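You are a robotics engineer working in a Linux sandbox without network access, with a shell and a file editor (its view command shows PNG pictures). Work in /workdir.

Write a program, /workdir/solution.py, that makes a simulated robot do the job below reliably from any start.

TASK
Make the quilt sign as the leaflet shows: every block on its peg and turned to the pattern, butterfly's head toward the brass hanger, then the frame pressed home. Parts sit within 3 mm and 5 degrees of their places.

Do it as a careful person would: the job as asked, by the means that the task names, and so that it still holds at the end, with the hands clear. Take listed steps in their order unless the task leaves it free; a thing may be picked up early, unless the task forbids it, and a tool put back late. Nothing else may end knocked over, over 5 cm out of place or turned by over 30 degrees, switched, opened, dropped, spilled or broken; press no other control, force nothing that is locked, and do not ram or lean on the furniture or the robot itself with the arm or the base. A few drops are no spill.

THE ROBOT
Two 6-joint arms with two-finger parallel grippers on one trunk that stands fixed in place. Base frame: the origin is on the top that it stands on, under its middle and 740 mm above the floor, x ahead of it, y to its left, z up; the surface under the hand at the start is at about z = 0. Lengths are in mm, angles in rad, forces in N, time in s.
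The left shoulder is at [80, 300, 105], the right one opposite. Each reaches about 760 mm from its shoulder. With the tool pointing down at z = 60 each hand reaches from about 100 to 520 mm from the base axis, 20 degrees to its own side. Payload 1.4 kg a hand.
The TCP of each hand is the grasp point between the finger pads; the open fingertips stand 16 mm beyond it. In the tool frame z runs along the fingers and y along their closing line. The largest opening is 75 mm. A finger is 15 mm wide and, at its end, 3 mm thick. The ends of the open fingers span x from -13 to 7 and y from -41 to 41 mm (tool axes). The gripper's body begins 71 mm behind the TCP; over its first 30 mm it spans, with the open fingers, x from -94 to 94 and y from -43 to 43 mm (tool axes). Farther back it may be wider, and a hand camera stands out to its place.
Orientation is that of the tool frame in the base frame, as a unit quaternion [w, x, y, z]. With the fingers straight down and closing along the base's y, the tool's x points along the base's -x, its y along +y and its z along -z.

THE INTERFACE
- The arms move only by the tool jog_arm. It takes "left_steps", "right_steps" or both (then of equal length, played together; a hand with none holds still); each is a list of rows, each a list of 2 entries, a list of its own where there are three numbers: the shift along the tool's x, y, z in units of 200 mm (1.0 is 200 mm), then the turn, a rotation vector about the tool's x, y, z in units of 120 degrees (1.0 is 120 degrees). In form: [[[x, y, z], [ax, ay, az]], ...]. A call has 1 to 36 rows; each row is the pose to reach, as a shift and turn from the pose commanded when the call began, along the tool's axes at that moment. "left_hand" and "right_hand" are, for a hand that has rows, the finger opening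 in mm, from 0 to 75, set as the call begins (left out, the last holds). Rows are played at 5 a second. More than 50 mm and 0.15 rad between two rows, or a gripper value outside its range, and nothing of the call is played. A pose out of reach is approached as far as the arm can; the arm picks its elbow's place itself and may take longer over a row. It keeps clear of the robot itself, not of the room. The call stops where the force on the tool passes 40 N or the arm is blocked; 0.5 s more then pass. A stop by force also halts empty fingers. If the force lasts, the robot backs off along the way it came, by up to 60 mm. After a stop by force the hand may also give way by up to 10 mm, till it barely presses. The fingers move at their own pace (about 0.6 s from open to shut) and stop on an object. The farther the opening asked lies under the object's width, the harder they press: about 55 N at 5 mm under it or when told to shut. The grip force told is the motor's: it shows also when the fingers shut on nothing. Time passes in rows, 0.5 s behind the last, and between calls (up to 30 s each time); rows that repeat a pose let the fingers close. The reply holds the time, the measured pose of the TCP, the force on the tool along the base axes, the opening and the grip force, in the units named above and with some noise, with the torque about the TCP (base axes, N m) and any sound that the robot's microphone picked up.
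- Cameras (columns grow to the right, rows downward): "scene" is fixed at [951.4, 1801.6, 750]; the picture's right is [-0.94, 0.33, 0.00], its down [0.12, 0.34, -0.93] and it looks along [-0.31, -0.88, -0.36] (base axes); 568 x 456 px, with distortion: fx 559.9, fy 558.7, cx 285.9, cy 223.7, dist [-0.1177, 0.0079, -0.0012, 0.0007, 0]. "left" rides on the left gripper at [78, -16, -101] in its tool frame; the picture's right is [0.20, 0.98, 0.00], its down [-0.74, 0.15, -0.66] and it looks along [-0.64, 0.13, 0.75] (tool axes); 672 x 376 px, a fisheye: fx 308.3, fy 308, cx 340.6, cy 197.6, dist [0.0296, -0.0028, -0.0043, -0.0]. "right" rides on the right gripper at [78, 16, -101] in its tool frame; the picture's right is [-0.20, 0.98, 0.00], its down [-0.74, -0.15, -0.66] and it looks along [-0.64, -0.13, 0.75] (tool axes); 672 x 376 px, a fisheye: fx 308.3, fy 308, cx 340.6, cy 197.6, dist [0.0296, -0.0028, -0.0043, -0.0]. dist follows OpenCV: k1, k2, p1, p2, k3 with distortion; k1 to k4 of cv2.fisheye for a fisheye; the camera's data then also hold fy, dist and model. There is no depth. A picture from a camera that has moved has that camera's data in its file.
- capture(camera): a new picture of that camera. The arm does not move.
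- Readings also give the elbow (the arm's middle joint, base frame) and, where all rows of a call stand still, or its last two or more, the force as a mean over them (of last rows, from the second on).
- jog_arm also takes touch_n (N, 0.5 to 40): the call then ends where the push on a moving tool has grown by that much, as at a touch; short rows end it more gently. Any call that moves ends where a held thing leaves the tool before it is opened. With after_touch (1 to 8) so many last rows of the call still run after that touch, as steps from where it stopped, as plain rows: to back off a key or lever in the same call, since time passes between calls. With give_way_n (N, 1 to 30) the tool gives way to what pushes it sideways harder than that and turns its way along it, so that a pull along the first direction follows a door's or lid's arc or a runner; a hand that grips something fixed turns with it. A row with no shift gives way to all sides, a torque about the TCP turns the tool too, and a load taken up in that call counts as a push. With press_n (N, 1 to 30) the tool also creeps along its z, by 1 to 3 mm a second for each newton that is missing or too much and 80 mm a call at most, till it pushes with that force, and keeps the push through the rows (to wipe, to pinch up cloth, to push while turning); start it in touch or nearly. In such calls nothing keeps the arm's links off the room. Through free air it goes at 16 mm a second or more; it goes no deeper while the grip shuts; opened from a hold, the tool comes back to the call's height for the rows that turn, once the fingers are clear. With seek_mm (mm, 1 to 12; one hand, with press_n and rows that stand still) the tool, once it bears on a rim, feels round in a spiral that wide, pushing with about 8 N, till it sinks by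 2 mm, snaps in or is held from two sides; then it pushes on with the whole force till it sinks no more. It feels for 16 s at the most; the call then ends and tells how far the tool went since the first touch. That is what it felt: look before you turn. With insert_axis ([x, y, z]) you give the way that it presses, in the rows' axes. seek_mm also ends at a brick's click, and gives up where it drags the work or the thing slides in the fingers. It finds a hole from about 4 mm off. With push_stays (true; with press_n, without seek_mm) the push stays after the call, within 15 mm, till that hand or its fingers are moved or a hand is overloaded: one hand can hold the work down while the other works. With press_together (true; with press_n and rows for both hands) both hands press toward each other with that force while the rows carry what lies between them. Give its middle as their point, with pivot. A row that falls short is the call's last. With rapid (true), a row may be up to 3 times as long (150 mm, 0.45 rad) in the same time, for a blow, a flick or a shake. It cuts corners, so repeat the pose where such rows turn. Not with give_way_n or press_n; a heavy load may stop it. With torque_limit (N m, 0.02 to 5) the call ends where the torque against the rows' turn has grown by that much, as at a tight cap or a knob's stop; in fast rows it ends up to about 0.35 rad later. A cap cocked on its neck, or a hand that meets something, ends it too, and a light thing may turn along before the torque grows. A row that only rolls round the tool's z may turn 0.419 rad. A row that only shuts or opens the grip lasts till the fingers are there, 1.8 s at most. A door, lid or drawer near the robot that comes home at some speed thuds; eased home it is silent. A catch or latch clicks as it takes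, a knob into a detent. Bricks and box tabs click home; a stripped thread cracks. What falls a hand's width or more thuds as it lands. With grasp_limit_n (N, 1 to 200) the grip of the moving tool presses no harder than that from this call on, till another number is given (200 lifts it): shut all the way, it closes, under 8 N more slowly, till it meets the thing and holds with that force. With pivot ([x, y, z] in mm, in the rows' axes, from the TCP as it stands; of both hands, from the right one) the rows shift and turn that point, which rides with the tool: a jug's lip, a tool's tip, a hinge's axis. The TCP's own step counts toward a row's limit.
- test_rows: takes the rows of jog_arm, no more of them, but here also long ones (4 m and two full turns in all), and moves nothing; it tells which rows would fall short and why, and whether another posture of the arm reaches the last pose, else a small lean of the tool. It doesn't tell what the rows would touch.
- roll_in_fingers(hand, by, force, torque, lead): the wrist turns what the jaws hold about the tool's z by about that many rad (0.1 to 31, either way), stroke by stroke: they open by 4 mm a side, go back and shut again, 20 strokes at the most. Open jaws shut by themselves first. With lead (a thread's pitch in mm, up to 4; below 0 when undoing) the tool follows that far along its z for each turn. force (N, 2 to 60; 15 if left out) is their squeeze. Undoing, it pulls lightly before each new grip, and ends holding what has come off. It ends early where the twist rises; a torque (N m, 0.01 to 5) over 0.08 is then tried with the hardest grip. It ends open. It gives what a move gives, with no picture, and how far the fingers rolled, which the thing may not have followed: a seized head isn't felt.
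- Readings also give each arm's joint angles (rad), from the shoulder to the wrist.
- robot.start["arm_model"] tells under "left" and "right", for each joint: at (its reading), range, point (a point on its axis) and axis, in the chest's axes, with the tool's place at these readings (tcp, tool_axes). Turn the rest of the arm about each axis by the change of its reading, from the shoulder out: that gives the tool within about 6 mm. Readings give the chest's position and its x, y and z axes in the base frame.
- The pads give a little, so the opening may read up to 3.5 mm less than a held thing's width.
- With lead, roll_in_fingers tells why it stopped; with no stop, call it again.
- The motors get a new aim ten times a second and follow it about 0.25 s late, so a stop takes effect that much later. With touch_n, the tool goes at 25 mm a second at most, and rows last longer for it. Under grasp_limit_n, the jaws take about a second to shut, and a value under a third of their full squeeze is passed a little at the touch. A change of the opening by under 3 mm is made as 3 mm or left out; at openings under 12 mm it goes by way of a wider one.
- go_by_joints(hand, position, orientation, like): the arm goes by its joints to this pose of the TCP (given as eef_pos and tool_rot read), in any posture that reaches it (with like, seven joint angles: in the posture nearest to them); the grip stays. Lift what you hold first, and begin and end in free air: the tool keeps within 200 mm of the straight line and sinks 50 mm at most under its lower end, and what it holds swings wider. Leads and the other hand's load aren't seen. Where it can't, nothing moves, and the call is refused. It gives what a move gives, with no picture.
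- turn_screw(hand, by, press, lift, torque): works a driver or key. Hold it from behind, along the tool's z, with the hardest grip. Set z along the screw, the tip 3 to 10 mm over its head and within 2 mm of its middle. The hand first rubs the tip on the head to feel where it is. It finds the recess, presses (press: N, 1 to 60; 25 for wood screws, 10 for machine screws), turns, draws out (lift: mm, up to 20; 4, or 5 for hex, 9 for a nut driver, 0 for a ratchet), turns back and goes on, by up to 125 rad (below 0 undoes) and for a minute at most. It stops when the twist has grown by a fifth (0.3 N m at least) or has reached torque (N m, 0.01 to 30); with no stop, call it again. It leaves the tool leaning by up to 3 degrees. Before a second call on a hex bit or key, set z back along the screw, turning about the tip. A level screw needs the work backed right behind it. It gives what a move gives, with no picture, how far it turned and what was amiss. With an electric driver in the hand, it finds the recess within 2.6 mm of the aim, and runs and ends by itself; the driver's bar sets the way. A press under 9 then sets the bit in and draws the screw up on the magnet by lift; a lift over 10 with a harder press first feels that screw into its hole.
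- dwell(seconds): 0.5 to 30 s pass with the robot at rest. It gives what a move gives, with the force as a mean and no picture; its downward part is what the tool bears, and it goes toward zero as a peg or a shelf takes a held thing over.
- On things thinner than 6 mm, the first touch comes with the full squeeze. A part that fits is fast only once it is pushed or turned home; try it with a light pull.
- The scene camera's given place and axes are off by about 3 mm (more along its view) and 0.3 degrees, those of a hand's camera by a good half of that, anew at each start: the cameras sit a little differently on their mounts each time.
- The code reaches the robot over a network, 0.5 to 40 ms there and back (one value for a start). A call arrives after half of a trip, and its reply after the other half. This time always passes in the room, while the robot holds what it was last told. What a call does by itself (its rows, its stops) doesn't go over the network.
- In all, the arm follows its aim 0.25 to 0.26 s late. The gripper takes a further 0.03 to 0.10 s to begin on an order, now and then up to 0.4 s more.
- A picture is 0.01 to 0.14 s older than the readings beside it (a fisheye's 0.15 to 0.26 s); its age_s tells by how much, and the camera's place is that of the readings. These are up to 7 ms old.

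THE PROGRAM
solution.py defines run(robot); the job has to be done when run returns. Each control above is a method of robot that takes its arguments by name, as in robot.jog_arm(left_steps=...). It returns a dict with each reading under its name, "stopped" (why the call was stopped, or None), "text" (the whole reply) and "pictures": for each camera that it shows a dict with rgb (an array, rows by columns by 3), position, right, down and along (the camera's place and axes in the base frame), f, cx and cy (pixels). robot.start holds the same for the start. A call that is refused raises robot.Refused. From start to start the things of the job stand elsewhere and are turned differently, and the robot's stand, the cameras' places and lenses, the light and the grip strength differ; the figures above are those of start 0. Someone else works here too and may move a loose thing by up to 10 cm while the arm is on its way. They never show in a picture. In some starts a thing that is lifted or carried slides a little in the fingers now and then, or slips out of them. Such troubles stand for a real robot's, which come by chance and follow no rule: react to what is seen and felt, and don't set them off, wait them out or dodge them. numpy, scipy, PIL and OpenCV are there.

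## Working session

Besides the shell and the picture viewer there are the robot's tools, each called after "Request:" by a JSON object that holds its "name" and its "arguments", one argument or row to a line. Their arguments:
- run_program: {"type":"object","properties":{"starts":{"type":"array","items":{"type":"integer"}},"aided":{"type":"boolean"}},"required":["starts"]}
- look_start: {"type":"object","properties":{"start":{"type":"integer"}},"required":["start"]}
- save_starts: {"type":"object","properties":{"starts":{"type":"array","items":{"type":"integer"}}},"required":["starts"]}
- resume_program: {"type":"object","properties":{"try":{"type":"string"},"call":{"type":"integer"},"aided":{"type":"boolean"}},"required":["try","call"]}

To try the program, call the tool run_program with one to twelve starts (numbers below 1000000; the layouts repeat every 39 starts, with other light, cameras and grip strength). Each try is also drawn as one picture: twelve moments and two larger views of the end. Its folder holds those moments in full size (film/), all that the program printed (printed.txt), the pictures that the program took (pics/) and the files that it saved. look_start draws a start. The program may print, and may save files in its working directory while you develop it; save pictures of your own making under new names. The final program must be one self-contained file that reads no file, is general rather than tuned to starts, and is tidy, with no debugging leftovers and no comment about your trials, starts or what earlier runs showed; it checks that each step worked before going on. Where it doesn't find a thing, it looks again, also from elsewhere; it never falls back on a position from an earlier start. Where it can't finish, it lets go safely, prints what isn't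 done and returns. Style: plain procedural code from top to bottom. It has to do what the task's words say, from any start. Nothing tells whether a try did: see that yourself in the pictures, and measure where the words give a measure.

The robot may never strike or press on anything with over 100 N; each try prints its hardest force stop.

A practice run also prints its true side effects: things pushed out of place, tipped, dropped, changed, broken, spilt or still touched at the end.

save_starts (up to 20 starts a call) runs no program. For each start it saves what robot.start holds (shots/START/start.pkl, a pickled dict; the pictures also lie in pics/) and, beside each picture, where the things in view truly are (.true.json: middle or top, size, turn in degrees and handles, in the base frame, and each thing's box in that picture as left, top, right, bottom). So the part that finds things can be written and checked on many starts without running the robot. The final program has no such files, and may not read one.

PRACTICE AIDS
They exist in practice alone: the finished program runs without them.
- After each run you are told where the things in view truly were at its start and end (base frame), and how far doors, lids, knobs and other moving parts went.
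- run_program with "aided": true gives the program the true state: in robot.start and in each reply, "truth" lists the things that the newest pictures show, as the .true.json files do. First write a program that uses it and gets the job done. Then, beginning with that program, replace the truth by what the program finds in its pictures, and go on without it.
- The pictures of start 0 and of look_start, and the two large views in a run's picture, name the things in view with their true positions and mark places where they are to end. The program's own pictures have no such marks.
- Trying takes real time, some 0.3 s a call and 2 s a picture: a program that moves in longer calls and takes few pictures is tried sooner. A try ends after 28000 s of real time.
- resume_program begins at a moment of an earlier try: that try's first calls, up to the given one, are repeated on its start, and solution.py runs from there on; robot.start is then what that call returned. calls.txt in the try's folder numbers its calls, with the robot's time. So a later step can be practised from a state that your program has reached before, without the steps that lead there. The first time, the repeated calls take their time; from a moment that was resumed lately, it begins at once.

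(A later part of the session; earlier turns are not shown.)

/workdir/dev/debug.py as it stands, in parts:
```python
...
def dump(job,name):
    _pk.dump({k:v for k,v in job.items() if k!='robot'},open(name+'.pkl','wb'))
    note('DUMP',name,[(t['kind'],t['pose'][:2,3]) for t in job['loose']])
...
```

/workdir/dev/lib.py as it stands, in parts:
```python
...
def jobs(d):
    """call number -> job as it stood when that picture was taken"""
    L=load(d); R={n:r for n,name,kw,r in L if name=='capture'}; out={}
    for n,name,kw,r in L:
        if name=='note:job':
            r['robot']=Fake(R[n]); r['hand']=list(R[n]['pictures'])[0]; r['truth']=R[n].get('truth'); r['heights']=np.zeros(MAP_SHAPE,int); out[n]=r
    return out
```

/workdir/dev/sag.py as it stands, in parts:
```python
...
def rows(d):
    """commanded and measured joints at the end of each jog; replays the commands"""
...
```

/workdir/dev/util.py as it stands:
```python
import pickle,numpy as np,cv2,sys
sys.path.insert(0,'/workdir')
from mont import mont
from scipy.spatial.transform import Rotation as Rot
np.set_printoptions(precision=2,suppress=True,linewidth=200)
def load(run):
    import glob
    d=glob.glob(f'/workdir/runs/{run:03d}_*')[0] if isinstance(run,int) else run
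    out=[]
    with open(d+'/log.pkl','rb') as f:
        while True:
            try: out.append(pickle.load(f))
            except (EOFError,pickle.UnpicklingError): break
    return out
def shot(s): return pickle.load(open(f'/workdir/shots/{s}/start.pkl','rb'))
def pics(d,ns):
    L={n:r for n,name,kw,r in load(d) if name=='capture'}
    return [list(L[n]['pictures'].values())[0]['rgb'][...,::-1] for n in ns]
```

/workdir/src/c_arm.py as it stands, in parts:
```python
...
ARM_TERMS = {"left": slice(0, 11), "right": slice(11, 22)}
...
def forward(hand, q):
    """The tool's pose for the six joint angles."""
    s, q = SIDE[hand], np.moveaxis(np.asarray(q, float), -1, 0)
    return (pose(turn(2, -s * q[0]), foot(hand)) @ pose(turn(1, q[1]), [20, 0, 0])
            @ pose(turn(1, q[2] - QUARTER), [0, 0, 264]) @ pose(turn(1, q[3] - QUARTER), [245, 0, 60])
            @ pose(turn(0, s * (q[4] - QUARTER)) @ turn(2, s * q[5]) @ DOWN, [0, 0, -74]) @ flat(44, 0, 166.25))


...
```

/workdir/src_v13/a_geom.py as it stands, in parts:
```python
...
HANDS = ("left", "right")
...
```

```bash
cd /workdir/dev && cat > q3.py <<'E'
from sag import *
import glob
D={}
for d in sorted(glob.glob('/workdir/runs/01[36]_*')):
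    D[d.split('/')[-1]]=rows(d)
pickle.dump(D,open('/tmp/sag.pkl','wb'))
for d,R in D.items():
    for r in R:
        e=r['q']-r['cmd']
        if abs(e).max()>0.06 or (r['cmd'][2]<0.85 and r['cmd'][3]>1.3 and len(r['Q'])<36 and not r['shake']):
            T=forward(r['h'],r['cmd']); Tm=forward(r['h'],r['q'])
            print(d[1:],r['n'],r['h'][0],r['load'],'cmd',r['cmd'].round(2),'err',(e*100).round(0),'dpos',(Tm-T)[:3,3].round(0),'F',np.round(r['F']),len(r['Q']))
E
python3 q3.py | cut -c1-200 | head -120
```

```text
13_start0 129 l 1 cmd [-0.43  0.89  0.81  1.49  1.56  0.58] err [-0.  0.  2. -1. -0. -0.] dpos [-0. -0. -5.] F [-2. -2. -2.] 5
13_start1 159 r 1 cmd [ 1.21  0.81  0.83  1.5   1.57 -1.18] err [-0. -2.  2. -1.  0.  1.] dpos [ 1. -1.  3.] F [-0. -2. -0.] 22
13_start1 192 r 1 cmd [ 1.2   0.81  0.82  1.52  1.56 -1.18] err [-0. -2.  3. -2.  1.  1.] dpos [ 1. -2.  2.] F [-2. -5. -2.] 22
13_start1 238 r 1 cmd [ 1.21  0.76  0.83  1.5   1.59 -1.16] err [-0. -1.  2. -1. -0. -0.] dpos [-0.  0. -1.] F [-2. -5. -2.] 6
13_start1 264 l 0 cmd [-0.26  0.88  0.71  1.5   1.48 -0.8 ] err [ 0. -1. -2.  1.  1.  1.] dpos [2. 0. 8.] F [4. 1. 2.] 13
13_start1 273 l 1 cmd [-0.26  0.98  0.75  1.36  1.48 -0.79] err [-0.  1. -1.  1.  0.  0.] dpos [-0.  1. -0.] F [-3. -1.  0.] 4
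13_start1 274 l 1 cmd [-0.26  1.02  0.56  1.51  1.48 -0.79] err [-0.  1. -2.  1.  0. -0.] dpos [2. 1. 2.] F [4. 2. 1.] 5
13_start1 289 l 1 cmd [-0.3   0.92  0.75  1.43  1.47 -0.8 ] err [ 0. -0. -2.  1.  1.  1.] dpos [2. 1. 6.] F [ 0. -0.  0.] 18
13_start1 295 l 0 cmd [-0.3   0.87  0.7   1.51  1.47 -0.8 ] err [ 0.  2.  1. -1.  0.  0.] dpos [ -0.   0. -11.] F [ 1. -0. -1.] 9
13_start1 297 l 0 cmd [-0.3   0.88  0.7   1.5   1.48 -0.79] err [ 0.  1.  0.  0. -1. -0.] dpos [-0. -1. -3.] F [-0.  0. -1.] 3
13_start1 303 l 1 cmd [-0.29  0.92  0.74  1.42  1.48 -0.8 ] err [-0.  0.  1. -1.  0. -0.] dpos [-0.  0. -5.] F [-1.  0. -1.] 5
13_start1 318 l 1 cmd [-0.3   0.9   0.79  1.4   1.47 -0.79] err [ 0. -2.  2. -1.  1.  0.] dpos [-1.  1.  3.] F [4. 0. 1.] 18
13_start1 324 l 0 cmd [-0.29  0.89  0.68  1.5   1.48 -0.79] err [ 0.  3. -1.  1.  0.  0.] dpos [ 1. -1. -9.] F [ 0. -0. -2.] 9
13_start1 326 l 0 cmd [-0.29  0.89  0.68  1.51  1.48 -0.79] err [ 0.  2. -1. -1.  0. -0.] dpos [ 3.  0. -6.] F [4. 0. 0.] 3
13_start1 336 l 1 cmd [-0.29  0.9   0.76  1.42  1.48 -0.78] err [ 0.  1. -1.  0. -0. -0.] dpos [-0. -0. -4.] F [-2. -1. -2.] 6
13_start1 350 l 1 cmd [-0.3   0.91  0.76  1.42  1.47 -0.79] err [ 0. -2.  2. -1.  1.  0.] dpos [-0.  0.  3.] F [-5. -1. -1.] 18
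13_start1 356 l 0 cmd [-0.3   0.86  0.7   1.51  1.47 -0.8 ] err [ 0.  1.  3. -2.  0. -0.] dpos [ -1.  -1. -12.] F [ 0.  0. -2.] 9
13_start1 358 l 0 cmd [-0.29  0.88  0.72  1.5   1.48 -0.8 ] err [ 0.  0.  1. -0. -1. -0.] dpos [-1. -1. -3.] F [-2. -0. -1.] 3
13_start1 367 l 1 cmd [-0.29  0.9   0.77  1.41  1.48 -0.8 ] err [-0.  1.  3. -2. -0. -0.] dpos [ -2.  -0. -12.] F [ 0.  0. -2.] 5
13_start1 487 r 0 cmd [0.39 0.85 0.73 1.52 1.75 1.21] err [ 1. -1.  1. -0. -1. -0.] dpos [-2.  3.  3.] F [-5. -1. -3.] 26
13_start1 498 r 2 cmd [0.92 0.94 0.54 1.5  1.6  0.11] err [-12.  -7. -10. -11.  40.  -7.] dpos [112. -58.  74.] F [ 15. -11.  14.] 25
13_start1 500 r 2 cmd [0.92 0.9  0.66 1.42 1.6  0.11] err [-12. -11.  -5. -16.  38. -11.] dpos [118. -55.  83.] F [ 16. -12.  16.] 16
13_start1 502 r 2 cmd [0.86 0.82 0.52 1.42 2.06 0.06] err [-4.  1.  2. -6.  4. -0.] dpos [ 24. -14.  -8.] F [ 6. -2. -1.] 8
13_start4 218 l 0 cmd [ 1.04  0.73  0.84  1.52  1.58 -0.55] err [-0.  2.  1. -1. -0. -0.] dpos [ 2. -1. -9.] F [ 2. -4. -0.] 9
13_start4 304 r 0 cmd [0.11 1.02 0.53 1.1  1.68 0.27] err [ 0. -6.  9. -4. -1.  0.] dpos [-4.  3.  5.] F [-0. -0.  2.] 12
13_start7 65 l 0 cmd [-0.74  0.84  0.77  1.51  1.59  0.89] err [ 0. -1.  1. -1.  0. -1.] dpos [ 1. -1.  3.] F [-5. -4. -1.] 20
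13_start7 73 l 1 cmd [-0.74  0.99  0.73  1.4   1.59  0.88] err [-0. -0.  0. -0. -0. -0.] dpos [-0.  1.  1.] F [ 1. -1.  1.] 4
13_start7 74 l 1 cmd [-0.74  0.97  0.62  1.51  1.59  0.88] err [ 0. -0.  3. -2. -0.  0.] dpos [ 0. -1. -5.] F [-2. -1. -2.] 6
13_start7 124 l 0 cmd [0.05 0.86 0.76 1.51 1.58 1.91] err [ 1. -0. -1.  0.  0. -0.] dpos [ 1. -2.  5.] F [-6.  1. -2.] 22
13_start7 130 l 1 cmd [0.05 0.96 0.79 1.37 1.58 1.91] err [ 0.  1. -0.  0.  0.  0.] dpos [-1. -0. -5.] F [-0. -0. -1.] 4
13_start7 131 l 1 cmd [0.05 0.98 0.63 1.5  1.58 1.92] err [ 0. -2.  2. -1. -0.  0.] dpos [ 1. -0.  3.] F [-8. -1. -1.] 5
13_start7 150 l 0 cmd [-0.15  0.85  0.77  1.5   1.56  1.4 ] err [-0. -1. -0. -0.  0.  0.] dpos [1. 0. 3.] F [-6. -1. -1.] 9
13_start7 152 l 0 cmd [-0.14  0.84  0.78  1.5   1.58  1.41] err [-0. -0. -0.  0. -1. -1.] dpos [ 0. -0.  2.] F [-4. -1. -2.] 3
13_start7 187 l 0 cmd [-0.15  0.82  0.82  1.48  1.56  1.41] err [ 0. -2.  4. -2.  0.  0.] dpos [-2. -1.  1.] F [-6. -1. -2.] 9
13_start7 189 l 0 cmd [-0.14  0.83  0.81  1.49  1.57  1.41] err [-0. -2.  3. -2. -1. -1.] dpos [-1. -1.  3.] F [-5. -1. -2.] 3
13_start7 218 l 0 cmd [-0.15  0.85  0.74  1.53  1.56  1.41] err [-0. -2.  2. -2.  0. -0.] dpos [-0.  1.  3.] F [-6. -1. -3.] 9
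13_start7 220 l 0 cmd [-0.15  0.84  0.78  1.5   1.57  1.42] err [-0. -1. -1.  1. -1. -0.] dpos [ 1. -1.  7.] F [0. 1. 1.] 3
13_start7 248 l 0 cmd [-0.15  0.83  0.8   1.48  1.57  1.4 ] err [ 0. -2.  2. -1. -0. -0.] dpos [-0. -1.  3.] F [-6. -1. -2.] 9
13_start7 250 l 0 cmd [-0.15  0.85  0.78  1.5   1.58  1.41] err [-0. -1.  1. -1. -1. -0.] dpos [-1. -0.  4.] F [-3. -0. -1.] 3
13_start7 279 l 0 cmd [-0.15  0.81  0.8   1.48  1.56  1.4 ] err [ 0. -1.  2. -1.  0.  0.] dpos [-0. -0.  3.] F [-7. -1. -3.] 9
13_start7 281 l 0 cmd [-0.15  0.83  0.8   1.49  1.58  1.41] err [ 0. -2.  1. -1. -1.  0.] dpos [ 1. -2.  4.] F [-4.  0. -1.] 3
13_start7 332 l 0 cmd [ 1.05  0.83  0.78  1.5   1.55 -0.02] err [-0. -0. -1.  0. -1. -0.] dpos [ 2. -1.  4.] F [-3.  6. -3.] 20
13_start7 341 l 1 cmd [ 1.05  0.88  0.82  1.41  1.55 -0.01] err [ 0. -0.  0. -1.  0.  0.] dpos [ 0. -2.  0.] F [-3.  5. -1.] 5
13_start7 380 l 0 cmd [-0.16  0.82  0.83  1.48  1.58 -0.16] err [-0. -2.  1. -1. -1. -0.] dpos [-1. -0.  4.] F [-11.  -2.  -3.] 7
13_start7 404 l 0 cmd [-0.38  0.84  0.79  1.5   1.59 -1.66] err [ 1. -0. -1.  0.  0.  1.] dpos [ 3. -2.  4.] F [-6. -2. -2.] 18
13_start7 411 l 1 cmd [-0.38  0.97  0.78  1.37  1.59 -1.67] err [ 0. -0.  0.  1. -0. -0.] dpos [-1. -1.  1.] F [-2.  0.  1.] 4
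13_start7 412 l 1 cmd [-0.38  1.    0.61  1.51  1.59 -1.67] err [ 0. -2.  1. -1. -0. -0.] dpos [ 1. -1.  5.] F [-7. -3. -3.] 5
13_start7 429 l 0 cmd [ 0.79  0.81  0.81  1.5   1.55 -1.38] err [-1. -2.  2. -2. -1.  0.] dpos [2. 2. 3.] F [-6.  5. -2.] 13
13_start7 442 l 0 cmd [ 0.79  0.8   0.8   1.51  1.55 -1.38] err [-0.  2. -1.  0. -0. -0.] dpos [ 0.  0. -8.] F [-0.  1. -2.] 9
13_start7 444 l 0 cmd [0.61 0.79 0.84 1.49 1.56 1.57] err [ 0.  1.  0. -0. -0. -0.] dpos [-2. -2. -5.] F [ 5. -3.  2.] 26
16_start14 96 r 0 cmd [ 0.49  0.93  0.78  1.5   1.62 -1.2 ] err [ 0.  0.  1. -0.  0. -0.] dpos [-1. -0. -2.] F [-1. -1. -1.] 18
16_start14 100 r 1 cmd [ 0.49  0.86  0.83  1.5   1.62 -1.2 ] err [-0.  1.  0. -1.  0. -0.] dpos [ 3.  1. -6.] F [ 5.  3. -0.] 6
16_start14 198 l 0 cmd [1.06 0.72 0.83 1.51 1.67 1.07] err [ 1. -1.  2. -2.  1.  0.] dpos [-2. -1. -0.] F [-2.  4. -2.] 10
16_start16 38 l 0 cmd [ 0.87  0.8   0.71  1.5   1.44 -0.6 ] err [ 0. -1.  1. -1.  0.  0.] dpos [-0. -1.  3.] F [-4.  5. -3.] 9
16_start16 41 r 0 cmd [1.04 0.94 0.59 1.52 1.57 0.2 ] err [  0.  -2.   0. -15.  -0.  -0.] dpos [18. 31.  7.] F [ -8. -12.  -6.] 16
16_start16 215 r 0 cmd [1.16 0.91 0.64 1.5  1.57 0.15] err [-0. -1.  2. -9. -0. -0.] dpos [ 8. 16. -0.] F [ -5. -11.  -6.] 23
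16_start16 243 r 0 cmd [ 0.58  0.89  0.66  1.5   1.58 -1.66] err [  1.  -4.   5. -14.   0.   1.] dpos [18. 17. 10.] F [-12.  -8.  -7.] 8
16_start16 270 r 0 cmd [0.55 0.98 0.5  1.47 2.09 1.45] err [  0.  -6.   8. -13.  -1.  -0.] dpos [13. 11. 14.] F [-11.  -8.  -5.] 18
16_start16 275 r 0 cmd [ 0.61  0.97  0.48  1.01  1.53 -0.02] err [-0. -6.  9. -4.  1.  1.] dpos [-3. -5.  8.] F [-10.  -7.  -4.] 7
16_start16 280 r 0 cmd [ 0.61  0.93  0.52  1.14  1.52 -0.02] err [ 0. -5.  6. -5.  0. -0.] dpos [ 1.  1. 10.] F [5. 3. 2.] 11
16_start16 297 r 0 cmd [ 0.63  0.91  0.63  1.52  1.57 -1.59] err [ -0.  -5.   2. -16.   1.   0.] dpos [29. 18. 26.] F [-6. -5. -5.] 20
16_start16 302 r 0 cmd [ 0.64  0.94  0.51  1.37  1.58 -1.59] err [ -0.   1.  -2. -10.  -0.  -0.] dpos [21. 15.  8.] F [-8. -5. -7.] 10
16_start16 304 r 0 cmd [ 0.42  0.54  1.24  0.63  1.4  -0.17] err [-0.  2. -6.  7.  1. -1.] dpos [-1. -4.  4.] F [7. 3. 3.] 15
16_start16 307 r 0 cmd [0.54 0.97 0.49 1.52 1.92 1.44] err [ -0.  -4.   5. -23.  -0.  -1.] dpos [40. 24. 18.] F [-11.  -8.  -7.] 15
16_start16 310 r 0 cmd [0.54 1.03 0.49 1.46 1.92 1.44] err [  0.   0.   2. -17.   0.   0.] dpos [32. 19.  1.] F [8. 4. 0.] 31
16_start16 311 r 0 cmd [0.54 1.03 0.49 1.46 1.92 1.44] err [  0.   0.   2. -17.   0.   0.] dpos [32. 19.  1.] F [8. 4. 1.] 4
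16_start16 312 r 0 cmd [0.54 0.87 0.54 1.43 1.92 1.45] err [-0. -0.  2. -9.  0. -0.] dpos [15.  8.  1.] F [8. 3. 3.] 11
16_start16 314 r 0 cmd [0.62 0.97 0.52 1.5  2.11 1.52] err [ -0.  -5.   7. -15.  -1.  -1.] dpos [19. 14. 11.] F [-4. -5. -3.] 4
16_start16 321 r 0 cmd [-0.84 -0.17  1.83  1.38  1.61 -0.  ] err [-1.  1. -7.  3.  1. -1.] dpos [ 1. -9. 16.] F [ 2. -2.  3.] 20
16_start16 323 l 0 cmd [ 0.6   0.97  0.58  1.11  1.43 -0.12] err [-1. -6.  8. -5.  0. -1.] dpos [1. 5. 8.] F [-7.  4. -3.] 20
16_start16 337 r 0 cmd [0.49 0.97 0.49 1.5  1.93 1.4 ] err [  0.  -3.   2. -15.  -0.   0.] dpos [28. 18. 20.] F [-10.  -6.  -5.] 17
16_start17 117 l 0 cmd [1.07 0.86 0.73 1.51 1.62 0.72] err [-0. -2.  2. -2. -0. -1.] dpos [1. 1. 2.] F [-6. 10. -4.] 11
16_start17 134 l 0 cmd [-0.29  0.85  0.77  1.5   1.64 -0.72] err [-0. -2.  2. -2.  0.  0.] dpos [0. 2. 2.] F [-4. -0. -2.] 12
16_start17 136 l 0 cmd [-0.29  1.    0.63  1.48  1.64 -0.73] err [ 0. -0.  1. -1. -0.  0.] dpos [-0. -0. -3.] F [4. 1. 2.] 18
16_start17 137 l 0 cmd [-0.29  0.98  0.76  1.37  1.64 -0.73] err [ 0. -1.  1. -0. -0.  0.] dpos [-0. -1.  0.] F [-5. -2. -1.] 16
16_start17 138 l 0 cmd [-0.29  0.98  0.76  1.37  1.64 -0.73] err [-0.  0.  0. -0. -0. -0.] dpos [ 0.  1. -1.] F [ 1. -0.  0.] 15
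16_start17 140 l 1 cmd [-0.29  0.98  0.76  1.37  1.64 -0.73] err [-0.  0. -0. -0. -0.  0.] dpos [ 1.  1. -0.] F [0. 1. 0.] 4
16_start17 141 l 1 cmd [-0.29  0.98  0.62  1.51  1.64 -0.73] err [-0.  0.  0. -4. -0. -0.] dpos [ 9.  3. -2.] F [8. 2. 2.] 6
16_start17 152 l 0 cmd [-0.44  1.05  0.5   1.    1.27 -0.49] err [ 0. -3.  7. -3.  1.  1.] dpos [-4. -2. -6.] F [-7. -4. -2.] 12
16_start17 226 l 0 cmd [0.58 0.98 0.52 1.42 2.12 1.23] err [-0. -1. -1. -1. -1. -1.] dpos [ 2. -2.  5.] F [-5.  4. -1.] 8
16_start17 228 l 0 cmd [0.58 1.12 0.35 1.45 2.12 1.22] err [-0. -3.  4. -2.  0. -0.] dpos [-0.  1.  4.] F [-3.  1.  0.] 17
16_start17 234 l 2 cmd [0.58 0.97 0.55 1.39 2.12 1.22] err [-0.  4.  2.  1. -0. -0.] dpos [ -6.   6. -27.] F [ 2. -1. -4.] 8
16_start18 21 l 0 cmd [ 0.17  0.84  0.8   1.51  1.6  -0.98] err [-0. -1.  1. -1. -0.  1.] dpos [ 1. -1.  3.] F [-6.  2. -2.] 17
16_start18 27 l 1 cmd [ 0.16  0.89  0.78  1.47  1.6  -0.99] err [-0. -1.  2. -2. -0.  0.] dpos [ 1. -0. -1.] F [-4.  2. -2.] 6
16_start18 159 l 0 cmd [0.49 0.95 0.57 1.46 1.64 0.29] err [-0.  0. -2.  0. -1. -1.] dpos [2. 0. 4.] F [-5.  3. -0.] 9
16_start18 161 l 0 cmd [0.49 0.97 0.67 1.34 1.64 0.28] err [-0.  1. -1.  1.  0.  0.] dpos [ 1.  1. -1.] F [ 2. -2.  1.] 18
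16_start18 170 l 1 cmd [0.49 0.99 0.6  1.39 1.64 0.27] err [-0. -1.  1. -1.  0.  0.] dpos [2. 1. 3.] F [ 6. -4.  2.] 6
16_start2 93 l 0 cmd [-0.14  0.84  0.8   1.5   1.55 -0.91] err [ 0. -1.  1. -1.  0. -1.] dpos [1. 1. 3.] F [-7. -2. -2.] 14
16_start2 95 l 0 cmd [-0.14  0.9   0.82  1.41  1.54 -0.92] err [ 0.  0. -0.  0. -0.  0.] dpos [ 0. -1.  0.] F [ 1. -0.  0.] 18
16_start2 101 l 1 cmd [-0.14  0.92  0.73  1.48  1.55 -0.92] err [-0. -1. -0. -0. -0. -0.] dpos [1. 0. 3.] F [-7. -1. -2.] 6
16_start2 245 l 0 cmd [ 0.81  0.84  0.76  1.52  1.53 -1.27] err [-1. -3.  4. -3. -0. -1.] dpos [3. 2. 2.] F [-4.  6. -2.] 7
16_start2 251 l 2 cmd [ 0.82  0.8   0.85  1.47  1.53 -1.27] err [-0. -1.  3. -1. -0. -0.] dpos [-4.  4. -4.] F [-3.  4. -4.] 7
16_start8 60 r 0 cmd [ 0.8   0.86  0.73  1.49  1.58 -0.92] err [-1. -2.  2. -1. -1.  1.] dpos [-0. -2.  4.] F [-4. -4. -2.] 15
16_start8 67 r 1 cmd [ 0.8   0.86  0.8   1.4   1.58 -0.92] err [ 0. -1.  3. -2.  0. -0.] dpos [-1. -1. -2.] F [-3. -3. -2.] 6
16_start8 245 l 0 cmd [ 0.56  0.83  0.82  1.51  1.59 -1.26] err [ 0. -2.  2. -2. -0.  1.] dpos [-2. -0.  3.] F [-0.  0.  0.] 22
16_start8 266 r 0 cmd [ 0.96  0.89  0.66  1.52  1.59 -0.17] err [ 0. -3.  5. -3. -0.  1.] dpos [-1. -0.  2.] F [-4. -6. -2.] 20
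16_start8 268 r 0 cmd [ 0.96  0.89  0.8   1.38  1.59 -0.17] err [-0. -1.  1. -0. -0. -0.] dpos [-0. -2.  0.] F [ 0.  0. -1.] 17
16_start8 274 r 1 cmd [ 0.97  0.91  0.73  1.44  1.59 -0.16] err [-0. -2.  2. -2.  0. -0.] dpos [ 1. -1.  4.] F [-4. -5. -2.] 6
16_start8 289 r 0 cmd [0.25 0.86 0.73 1.5  1.59 1.8 ] err [ 0.  0. -2. -5.  0. -1.] dpos [14.  5.  6.] F [ 1.  1. -0.] 30
16_start8 295 r 2 cmd [0.24 0.83 0.79 1.46 1.59 1.78] err [-0.  0.  2. -1. -0. -0.] dpos [-1. -0. -6.] F [-7. -1. -4.] 8
```

```bash
cd /workdir/dev && cat > q4.py <<'E'
from lib import *
D=pickle.load(open('/tmp/sag.pkl','rb'))
for d,R in D.items():
    J=jobs('/workdir/runs/'+d); cal=J[max(J)]['calibration']
    for h in HANDS:
        S=[r for r in R if r['h']==h]
        Q=np.array([r['q'] for r in S]); C=np.array([r['cmd'] for r in S])
        k=Q[:,3].argmax()
        print(d,h,'off',np.degrees(cal[ARM_TERMS[h]][:6]).round(1),'max q3',Q[k].round(2),'maxcmd',C[:,3].max().round(2))
R=[r for r in D['016_start16'] if r['h']=='right' and r['cmd'][3]>1.36]
for r in R: print(r['n'],r['cmd'].round(2),((r['q']-r['cmd'])*100).round(0),np.round(r['F']))
E
python3 q4.py | cut -c1-200 | head -120; grep -n "^41 \|^307 \|^310 " /workdir/runs/016_start16/notes.txt | cut -c1-300; sed -n '40,43p' /workdir/runs/016_start16/calls.txt | cut -c1-300
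```

```text
013_start0 left off [ 0.1  0.2  0.9 -4.1  0.4 -2.2] max q3 [ 1.24 -0.06  1.71  1.52  1.56 -0.04] maxcmd 1.54
013_start0 right off [ 0.7  0.4 -0.   1.1  2.1  0.9] max q3 [ 1.24  0.63  0.98  1.51  1.52 -1.11] maxcmd 1.52
013_start1 left off [-0.1  0.9  0.4 -4.1 -1.9 -1.2] max q3 [ 1.26 -0.03  1.68  1.52  1.6  -0.03] maxcmd 1.54
013_start1 right off [-0.1  0.3  1.1 -1.9 -1.6  1.4] max q3 [0.39 0.84 0.74 1.52 1.74 1.21] maxcmd 1.53
013_start4 left off [-0.5  0.8  0.7  1.1 -1.8  0.4] max q3 [ 1.03  0.75  0.84  1.51  1.58 -0.56] maxcmd 1.52
013_start4 right off [ 0.3  0.5  0.4 -0.5  0.8 -2.2] max q3 [ 1.3  -0.08  1.71  1.51  1.55  0.02] maxcmd 1.51
013_start7 left off [ 0.3  1.1  0.9  0.2 -0.3  0.9] max q3 [0.05 0.85 0.75 1.51 1.58 1.91] maxcmd 1.53
013_start7 right off [ 0.1  0.5 -0.7  1.5  0.2  1.4] max q3 [-0.52 -0.05  1.7   1.5   1.57  0.  ] maxcmd 1.5
016_start14 left off [ 0.1  0.6  0.7 -2.7  0.4 -0.7] max q3 [ 1.26 -0.06  1.71  1.52  1.56 -0.04] maxcmd 1.54
016_start14 right off [-0.6  0.4  0.1 -3.5 -3.7  1.1] max q3 [0.11 0.   1.66 1.53 1.61 0.01] maxcmd 1.54
016_start16 left off [-0.2  0.4  0.1 -1.8 -0.1 -5.9] max q3 [ 1.28 -0.06  1.71  1.52  1.56 -0.02] maxcmd 1.53
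016_start16 right off [-0.4  0.5  1.5  4.5 -1.7 -3.3] max q3 [-0.52 -0.06  1.7   1.51  1.57 -0.01] maxcmd 1.52
016_start17 left off [-0.4  0.9  0.5  1.2 -4.1 -2.3] max q3 [1.07 0.84 0.75 1.5  1.62 0.7 ] maxcmd 1.51
016_start17 right off [-0.8  0.6  0.2  3.3 -2.2  1.5] max q3 [-0.52 -0.05  1.69  1.51  1.57 -0.01] maxcmd 1.5
016_start18 left off [ 3.7  0.5  0.7 -0.6 -2.  -0.8] max q3 [ 0.17  0.83  0.81  1.5   1.6  -0.96] maxcmd 1.51
016_start18 right off [ 0.8 -0.1 -0.3  2.9  2.5  2.6] max q3 [-0.51 -0.06  1.7   1.5   1.57  0.  ] maxcmd 1.5
016_start2 left off [0.5 0.5 0.3 0.3 1.9 0. ] max q3 [ 0.07 -0.06  1.7   1.51  1.56 -0.01] maxcmd 1.52
016_start2 right off [ 0.6  0.1 -0.7  0.9  1.6  2.3] max q3 [ 1.22  0.58  1.03  1.51  1.55 -1.6 ] maxcmd 1.52
016_start8 left off [-0.4  0.5  0.1 -1.3 -1.6 -2.2] max q3 [ 0.69 -0.04  1.69  1.51  1.59 -0.  ] maxcmd 1.52
016_start8 right off [-0.3  0.9  0.5  2.5 -1.7  5.2] max q3 [-0.51 -0.05  1.7   1.51  1.57  0.  ] maxcmd 1.52
12 [-0.52 -0.06  1.7   1.5   1.57  0.  ] [ 1.  0.  0.  0.  0. -1.] [ 2. -1.  2.]
14 [ 0.1  -0.13  1.74  1.46  1.58  0.02] [ 1.  0. -1.  2. -1.  2.] [ 2. -0.  1.]
16 [ 0.76 -0.11  1.73  1.44  1.59  0.06] [-1. -0. -1.  0. -1.  1.] [ 0. -0.  2.]
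18 [ 1.39 -0.08  1.69  1.44  1.57  0.14] [-1. -0. -0.  0. -0. -1.] [1. 1. 1.]
20 [-0.29 -0.18  1.85  1.39  1.59  0.03] [ 1.  1. -0.  0.  1. -2.] [ 2. -1.  1.]
41 [1.04 0.94 0.59 1.52 1.57 0.2 ] [  0.  -2.   0. -15.  -0.  -0.] [ -8. -12.  -6.]
42 [-0.29 -0.18  1.85  1.39  1.59  0.03] [-0.  0. -1. -1.  0. -0.] [ 2. -0.  1.]
98 [-0.85 -0.16  1.82  1.38  1.59  0.  ] [ 1.  1. -1. -2. -1. -1.] [ 2. -2.  2.]
134 [-0.84 -0.15  1.82  1.39  1.6  -0.  ] [-0.  1. -1. -2. -0. -1.] [ 2. -2.  2.]
198 [-0.84 -0.16  1.82  1.39  1.6   0.  ] [ 1.  0. -1. -0.  0. -0.] [ 2. -2.  1.]
215 [1.16 0.91 0.64 1.5  1.57 0.15] [-0. -1.  2. -9. -0. -0.] [ -5. -11.  -6.]
216 [-0.84 -0.16  1.82  1.39  1.6   0.  ] [-0. -1.  1. -1.  0. -0.] [-1.  2. -2.]
243 [ 0.58  0.89  0.66  1.5   1.58 -1.66] [  1.  -4.   5. -14.   0.   1.] [-12.  -8.  -7.]
266 [-0.84 -0.16  1.82  1.39  1.6  -0.  ] [-0.  0.  1. -1. -1. -1.] [ 0.  2. -2.]
270 [0.55 0.98 0.5  1.47 2.09 1.45] [  0.  -6.   8. -13.  -1.  -0.] [-11.  -8.  -5.]
271 [-0.84 -0.16  1.82  1.39  1.6  -0.  ] [ 0.  1. -1. -2.  1.  1.] [ 2. -2.  2.]
297 [ 0.63  0.91  0.63  1.52  1.57 -1.59] [ -0.  -5.   2. -16.   1.   0.] [-6. -5. -5.]
302 [ 0.64  0.94  0.51  1.37  1.58 -1.59] [ -0.   1.  -2. -10.  -0.  -0.] [-8. -5. -7.]
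307 [0.54 0.97 0.49 1.52 1.92 1.44] [ -0.  -4.   5. -23.  -0.  -1.] [-11.  -8.  -7.]
310 [0.54 1.03 0.49 1.46 1.92 1.44] [  0.   0.   2. -17.   0.   0.] [8. 4. 0.]
311 [0.54 1.03 0.49 1.46 1.92 1.44] [  0.   0.   2. -17.   0.   0.] [8. 4. 1.]
312 [0.54 0.87 0.54 1.43 1.92 1.45] [-0. -0.  2. -9.  0. -0.] [8. 3. 3.]
314 [0.62 0.97 0.52 1.5  2.11 1.52] [ -0.  -5.   7. -15.  -1.  -1.] [-4. -5. -3.]
321 [-0.84 -0.17  1.83  1.38  1.61 -0.  ] [-1.  1. -7.  3.  1. -1.] [ 2. -2.  3.]
337 [0.49 0.97 0.49 1.5  1.93 1.4 ] [  0.  -3.   2. -15.  -0.   0.] [-10.  -6.  -5.]
340 [-0.84 -0.17  1.83  1.38  1.61 -0.  ] [ 1.  0. -0. -2.  1.  2.] [ 4. -2.  2.]
62:41 travel r t 82.5 tip [314.1 110.6 75.1] err [18.8 33.1 4.1] 9.3 F [-7.7, -12.2, -6.5] gap 72.0 
63:41 CAUGHT
491:307 travel r t 686.0 tip [555.5 -44.8 89.5] err [43.6 26.1 13.5] 12.4 F [-10.6, -8.3, -7.3] gap 43.8 ['stops so far: 2, the hardest at 40 N']
492:307 CAUGHT
494:310 move r t 696.6 tip [558.2 -45.8 49.4] err [35. 20.4 -0.6] 8.7 F [8.1, 4.1, 0.0] gap 43.8 ['stops so far: 2, the hardest at 40 N']
40 78.7 s jog_arm
41 82.5 s jog_arm
42 86.3 s jog_arm
43 86.3 s capture
```

```bash
cd /workdir/dev && cat > q5.py <<'E'
from lib import *
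D=pickle.load(open('/tmp/sag.pkl','rb'))
def torques(h,q,F,M):
    T=forward(h,q); out=[]
    for k in range(6):
        d=np.zeros(6); d[k]=1e-5; T2=forward(h,q+d)
        v=(T2-T)[:3,3]/1e-5/1000; w=Rotation.from_matrix(T2[:3,:3]@T[:3,:3].T).as_rotvec()/1e-5
        out.append(v@F+w@M)
    return np.array(out)
for d,ns in (('016_start16',(38,41,215,243,270,297,302,307,310,311,312,314,337,275)),('016_start17',(117,141,226)),('016_start8',(266,289)),('013_start1',(274,498,500,502))):
    L={n:r for n,name,kw,r in load('/workdir/runs/'+d) if name in('jog_arm','go_by_joints')}
    for r in D[d]:
        if r['n'] in ns:
            R=L[r['n']]; h=r['h']
            print(d,r['n'],r['q'].round(2),((r['q']-r['cmd'])*100).round(0),'tau',torques(h,r['q'],np.array(R[h+'_ft_force']),np.array(R[h+'_wrist_torque'])).round(2),np.round(R[h+'_eef_pos']))
print(L[498]['text'])
E
python3 q5.py | cut -c1-250
```

```text
016_start16 38 [ 0.87  0.78  0.72  1.48  1.44 -0.6 ] [ 0. -1.  1. -1.  0.  0.] tau [-0.35  1.26  1.86  1.57  0.1   0.15] [352. -39. 122.]
016_start16 41 [1.04 0.92 0.59 1.38 1.57 0.2 ] [  0.  -2.   0. -15.  -0.  -0.] tau [ 0.41  2.41  3.36  2.87 -0.08 -0.17] [301. 127.  97.]
016_start16 215 [1.16 0.89 0.66 1.41 1.57 0.15] [-0. -1.  2. -9. -0. -0.] tau [ 0.2   2.48  3.17  2.43 -0.02 -0.11] [241. 132.  91.]
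016_start16 243 [ 0.59  0.85  0.71  1.36  1.58 -1.65] [  1.  -4.   5. -14.   0.   1.] tau [-0.82  2.71  3.86  3.1  -0.09  0.74] [516. -50. 107.]
016_start16 270 [0.55 0.92 0.58 1.35 2.08 1.44] [  0.  -6.   8. -13.  -1.  -0.] tau [-1.21  2.12  3.25  3.1   0.13 -0.41] [538. -58. 109.]
016_start16 275 [ 0.61  0.91  0.58  0.97  1.54 -0.01] [-0. -6.  9. -4.  1.  1.] tau [-0.2   1.92  2.98  2.95  0.06  0.03] [538.  40. 134.]
016_start16 297 [ 0.63  0.86  0.65  1.35  1.58 -1.59] [ -0.  -5.   2. -16.   1.   0.] tau [-0.74  1.72  2.11  1.52  0.01  0.41] [513. -26. 124.]
016_start16 302 [ 0.64  0.95  0.49  1.26  1.58 -1.59] [ -0.   1.  -2. -10.  -0.  -0.] tau [-0.05  2.89  2.77  1.92 -0.18  0.47] [548.   4. 134.]
016_start16 307 [0.54 0.94 0.54 1.29 1.92 1.44] [ -0.  -4.   5. -23.  -0.  -1.] tau [-1.14  2.73  3.27  2.64  0.28 -0.32] [544. -29. 114.]
016_start16 310 [0.54 1.03 0.51 1.3  1.92 1.44] [  0.   0.   2. -17.   0.   0.] tau [-0.16 -0.9  -2.13 -2.74  0.01  0.56] [548. -29.  73.]
016_start16 311 [0.54 1.03 0.51 1.3  1.92 1.44] [  0.   0.   2. -17.   0.   0.] tau [-0.26 -1.21 -2.25 -2.68  0.11  0.57] [548. -29.  73.]
016_start16 312 [0.54 0.87 0.56 1.34 1.92 1.44] [-0. -0.  2. -9.  0. -0.] tau [-0.31 -1.39 -2.25 -2.39  0.12  0.42] [532. -38. 141.]
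016_start16 314 [0.62 0.92 0.59 1.35 2.1  1.5 ] [ -0.  -5.   7. -15.  -1.  -1.] tau [-1.25  0.99  1.37  1.12  0.23 -0.08] [523. -28. 108.]
016_start16 337 [0.5  0.94 0.51 1.35 1.93 1.4 ] [  0.  -3.   2. -15.  -0.   0.] tau [-0.58  1.9   2.64  2.48  0.06 -0.28] [546. -55. 118.]
016_start17 117 [1.07 0.84 0.75 1.5  1.62 0.7 ] [-0. -2.  2. -2. -0. -1.] tau [ 0.4   1.57  2.93  2.7   0.   -0.37] [254. -97.  92.]
016_start17 141 [-0.3   0.98  0.62  1.47  1.64 -0.73] [-0.  0.  0. -4. -0. -0.] tau [ 0.49 -1.24 -1.98 -1.95 -0.03 -0.17] [498. 476.  66.]
016_start17 226 [0.58 0.97 0.52 1.42 2.11 1.22] [-0. -1. -1. -1. -1. -1.] tau [-0.39  0.54  1.23  1.46 -0.   -0.27] [522.  59.  99.]
016_start8 266 [ 0.96  0.86  0.71  1.49  1.58 -0.16] [ 0. -3.  5. -3. -0.  1.] tau [ 0.04  1.08  1.81  1.64 -0.07  0.12] [320.  57.  94.]
016_start8 289 [0.25 0.86 0.71 1.45 1.59 1.79] [ 0.  0. -2. -5.  0. -1.] tau [ 0.29 -0.11 -0.42 -0.59 -0.03 -0.02] [ 538. -136.  101.]
013_start1 274 [-0.26  1.03  0.53  1.51  1.48 -0.79] [-0.  1. -2.  1.  0. -0.] tau [-0.22 -0.84 -1.2  -1.17  0.14 -0.2 ] [515. 439.  59.]
013_start1 498 [0.8  0.87 0.44 1.39 2.   0.04] [-12.  -7. -10. -11.  40.  -7.] tau [-9.18 -6.63 -4.18 -1.34  3.79 -0.72] [455.  13. 172.]
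013_start1 500 [0.8  0.79 0.62 1.25 1.99 0.  ] [-12. -11.  -5. -16.  38. -11.] tau [-9.62 -7.62 -5.11 -1.64  3.8  -1.06] [461.  16. 168.]
013_start1 502 [0.81 0.83 0.55 1.37 2.1  0.06] [-4.  1.  2. -6.  4. -0.] tau [-2.98  0.53 -0.16 -0.71  1.14 -0.09] [455.  -2. 169.]
clock: 1115.1
left_eef_pos: [203.4, 430.4, 155.8]
left_tool_rot: [-0.032, -0.39, 0.92, 0.007]
left_ft_force: [-1.4, -0.6, -0.6]
left_mean force: [-0.24, -0.32, -0.63]
left_wrist_torque: [0.02, -0.06, 0.01]
left_finger_gap: 74.8
left_finger_force: 0.1
left_joint angles: [-0.726, -0.073, 0.0, 1.785, 1.487, 1.606, 0.077]
left_elbow: [60.0, 299.9, 367.9]
right_eef_pos: [454.9, 12.7, 172.2]
right_tool_rot: [0.278, -0.311, 0.903, -0.103]
right_ft_force: [14.6, -11.0, 14.0]
right_mean force: [12.81, -12.54, 12.58]
right_wrist_torque: [-0.04, -0.15, -0.27]
right_finger_gap: 21.6
right_finger_force: 57.3
right_joint angles: [0.805, 0.871, 0.0, 0.442, 1.393, 2.0, 0.044]
right_elbow: [214.1, -140.1, 275.0]
right joints allow a turn about the tool's z of: [1.92, -2.269]
chest position: [0.0, 0.1, 104.9]
chest axes: [[1.0, 0.0, 0.0002], [0.0, 1.0, 0.0], [-0.0002, 0.0, 1.0]]
```

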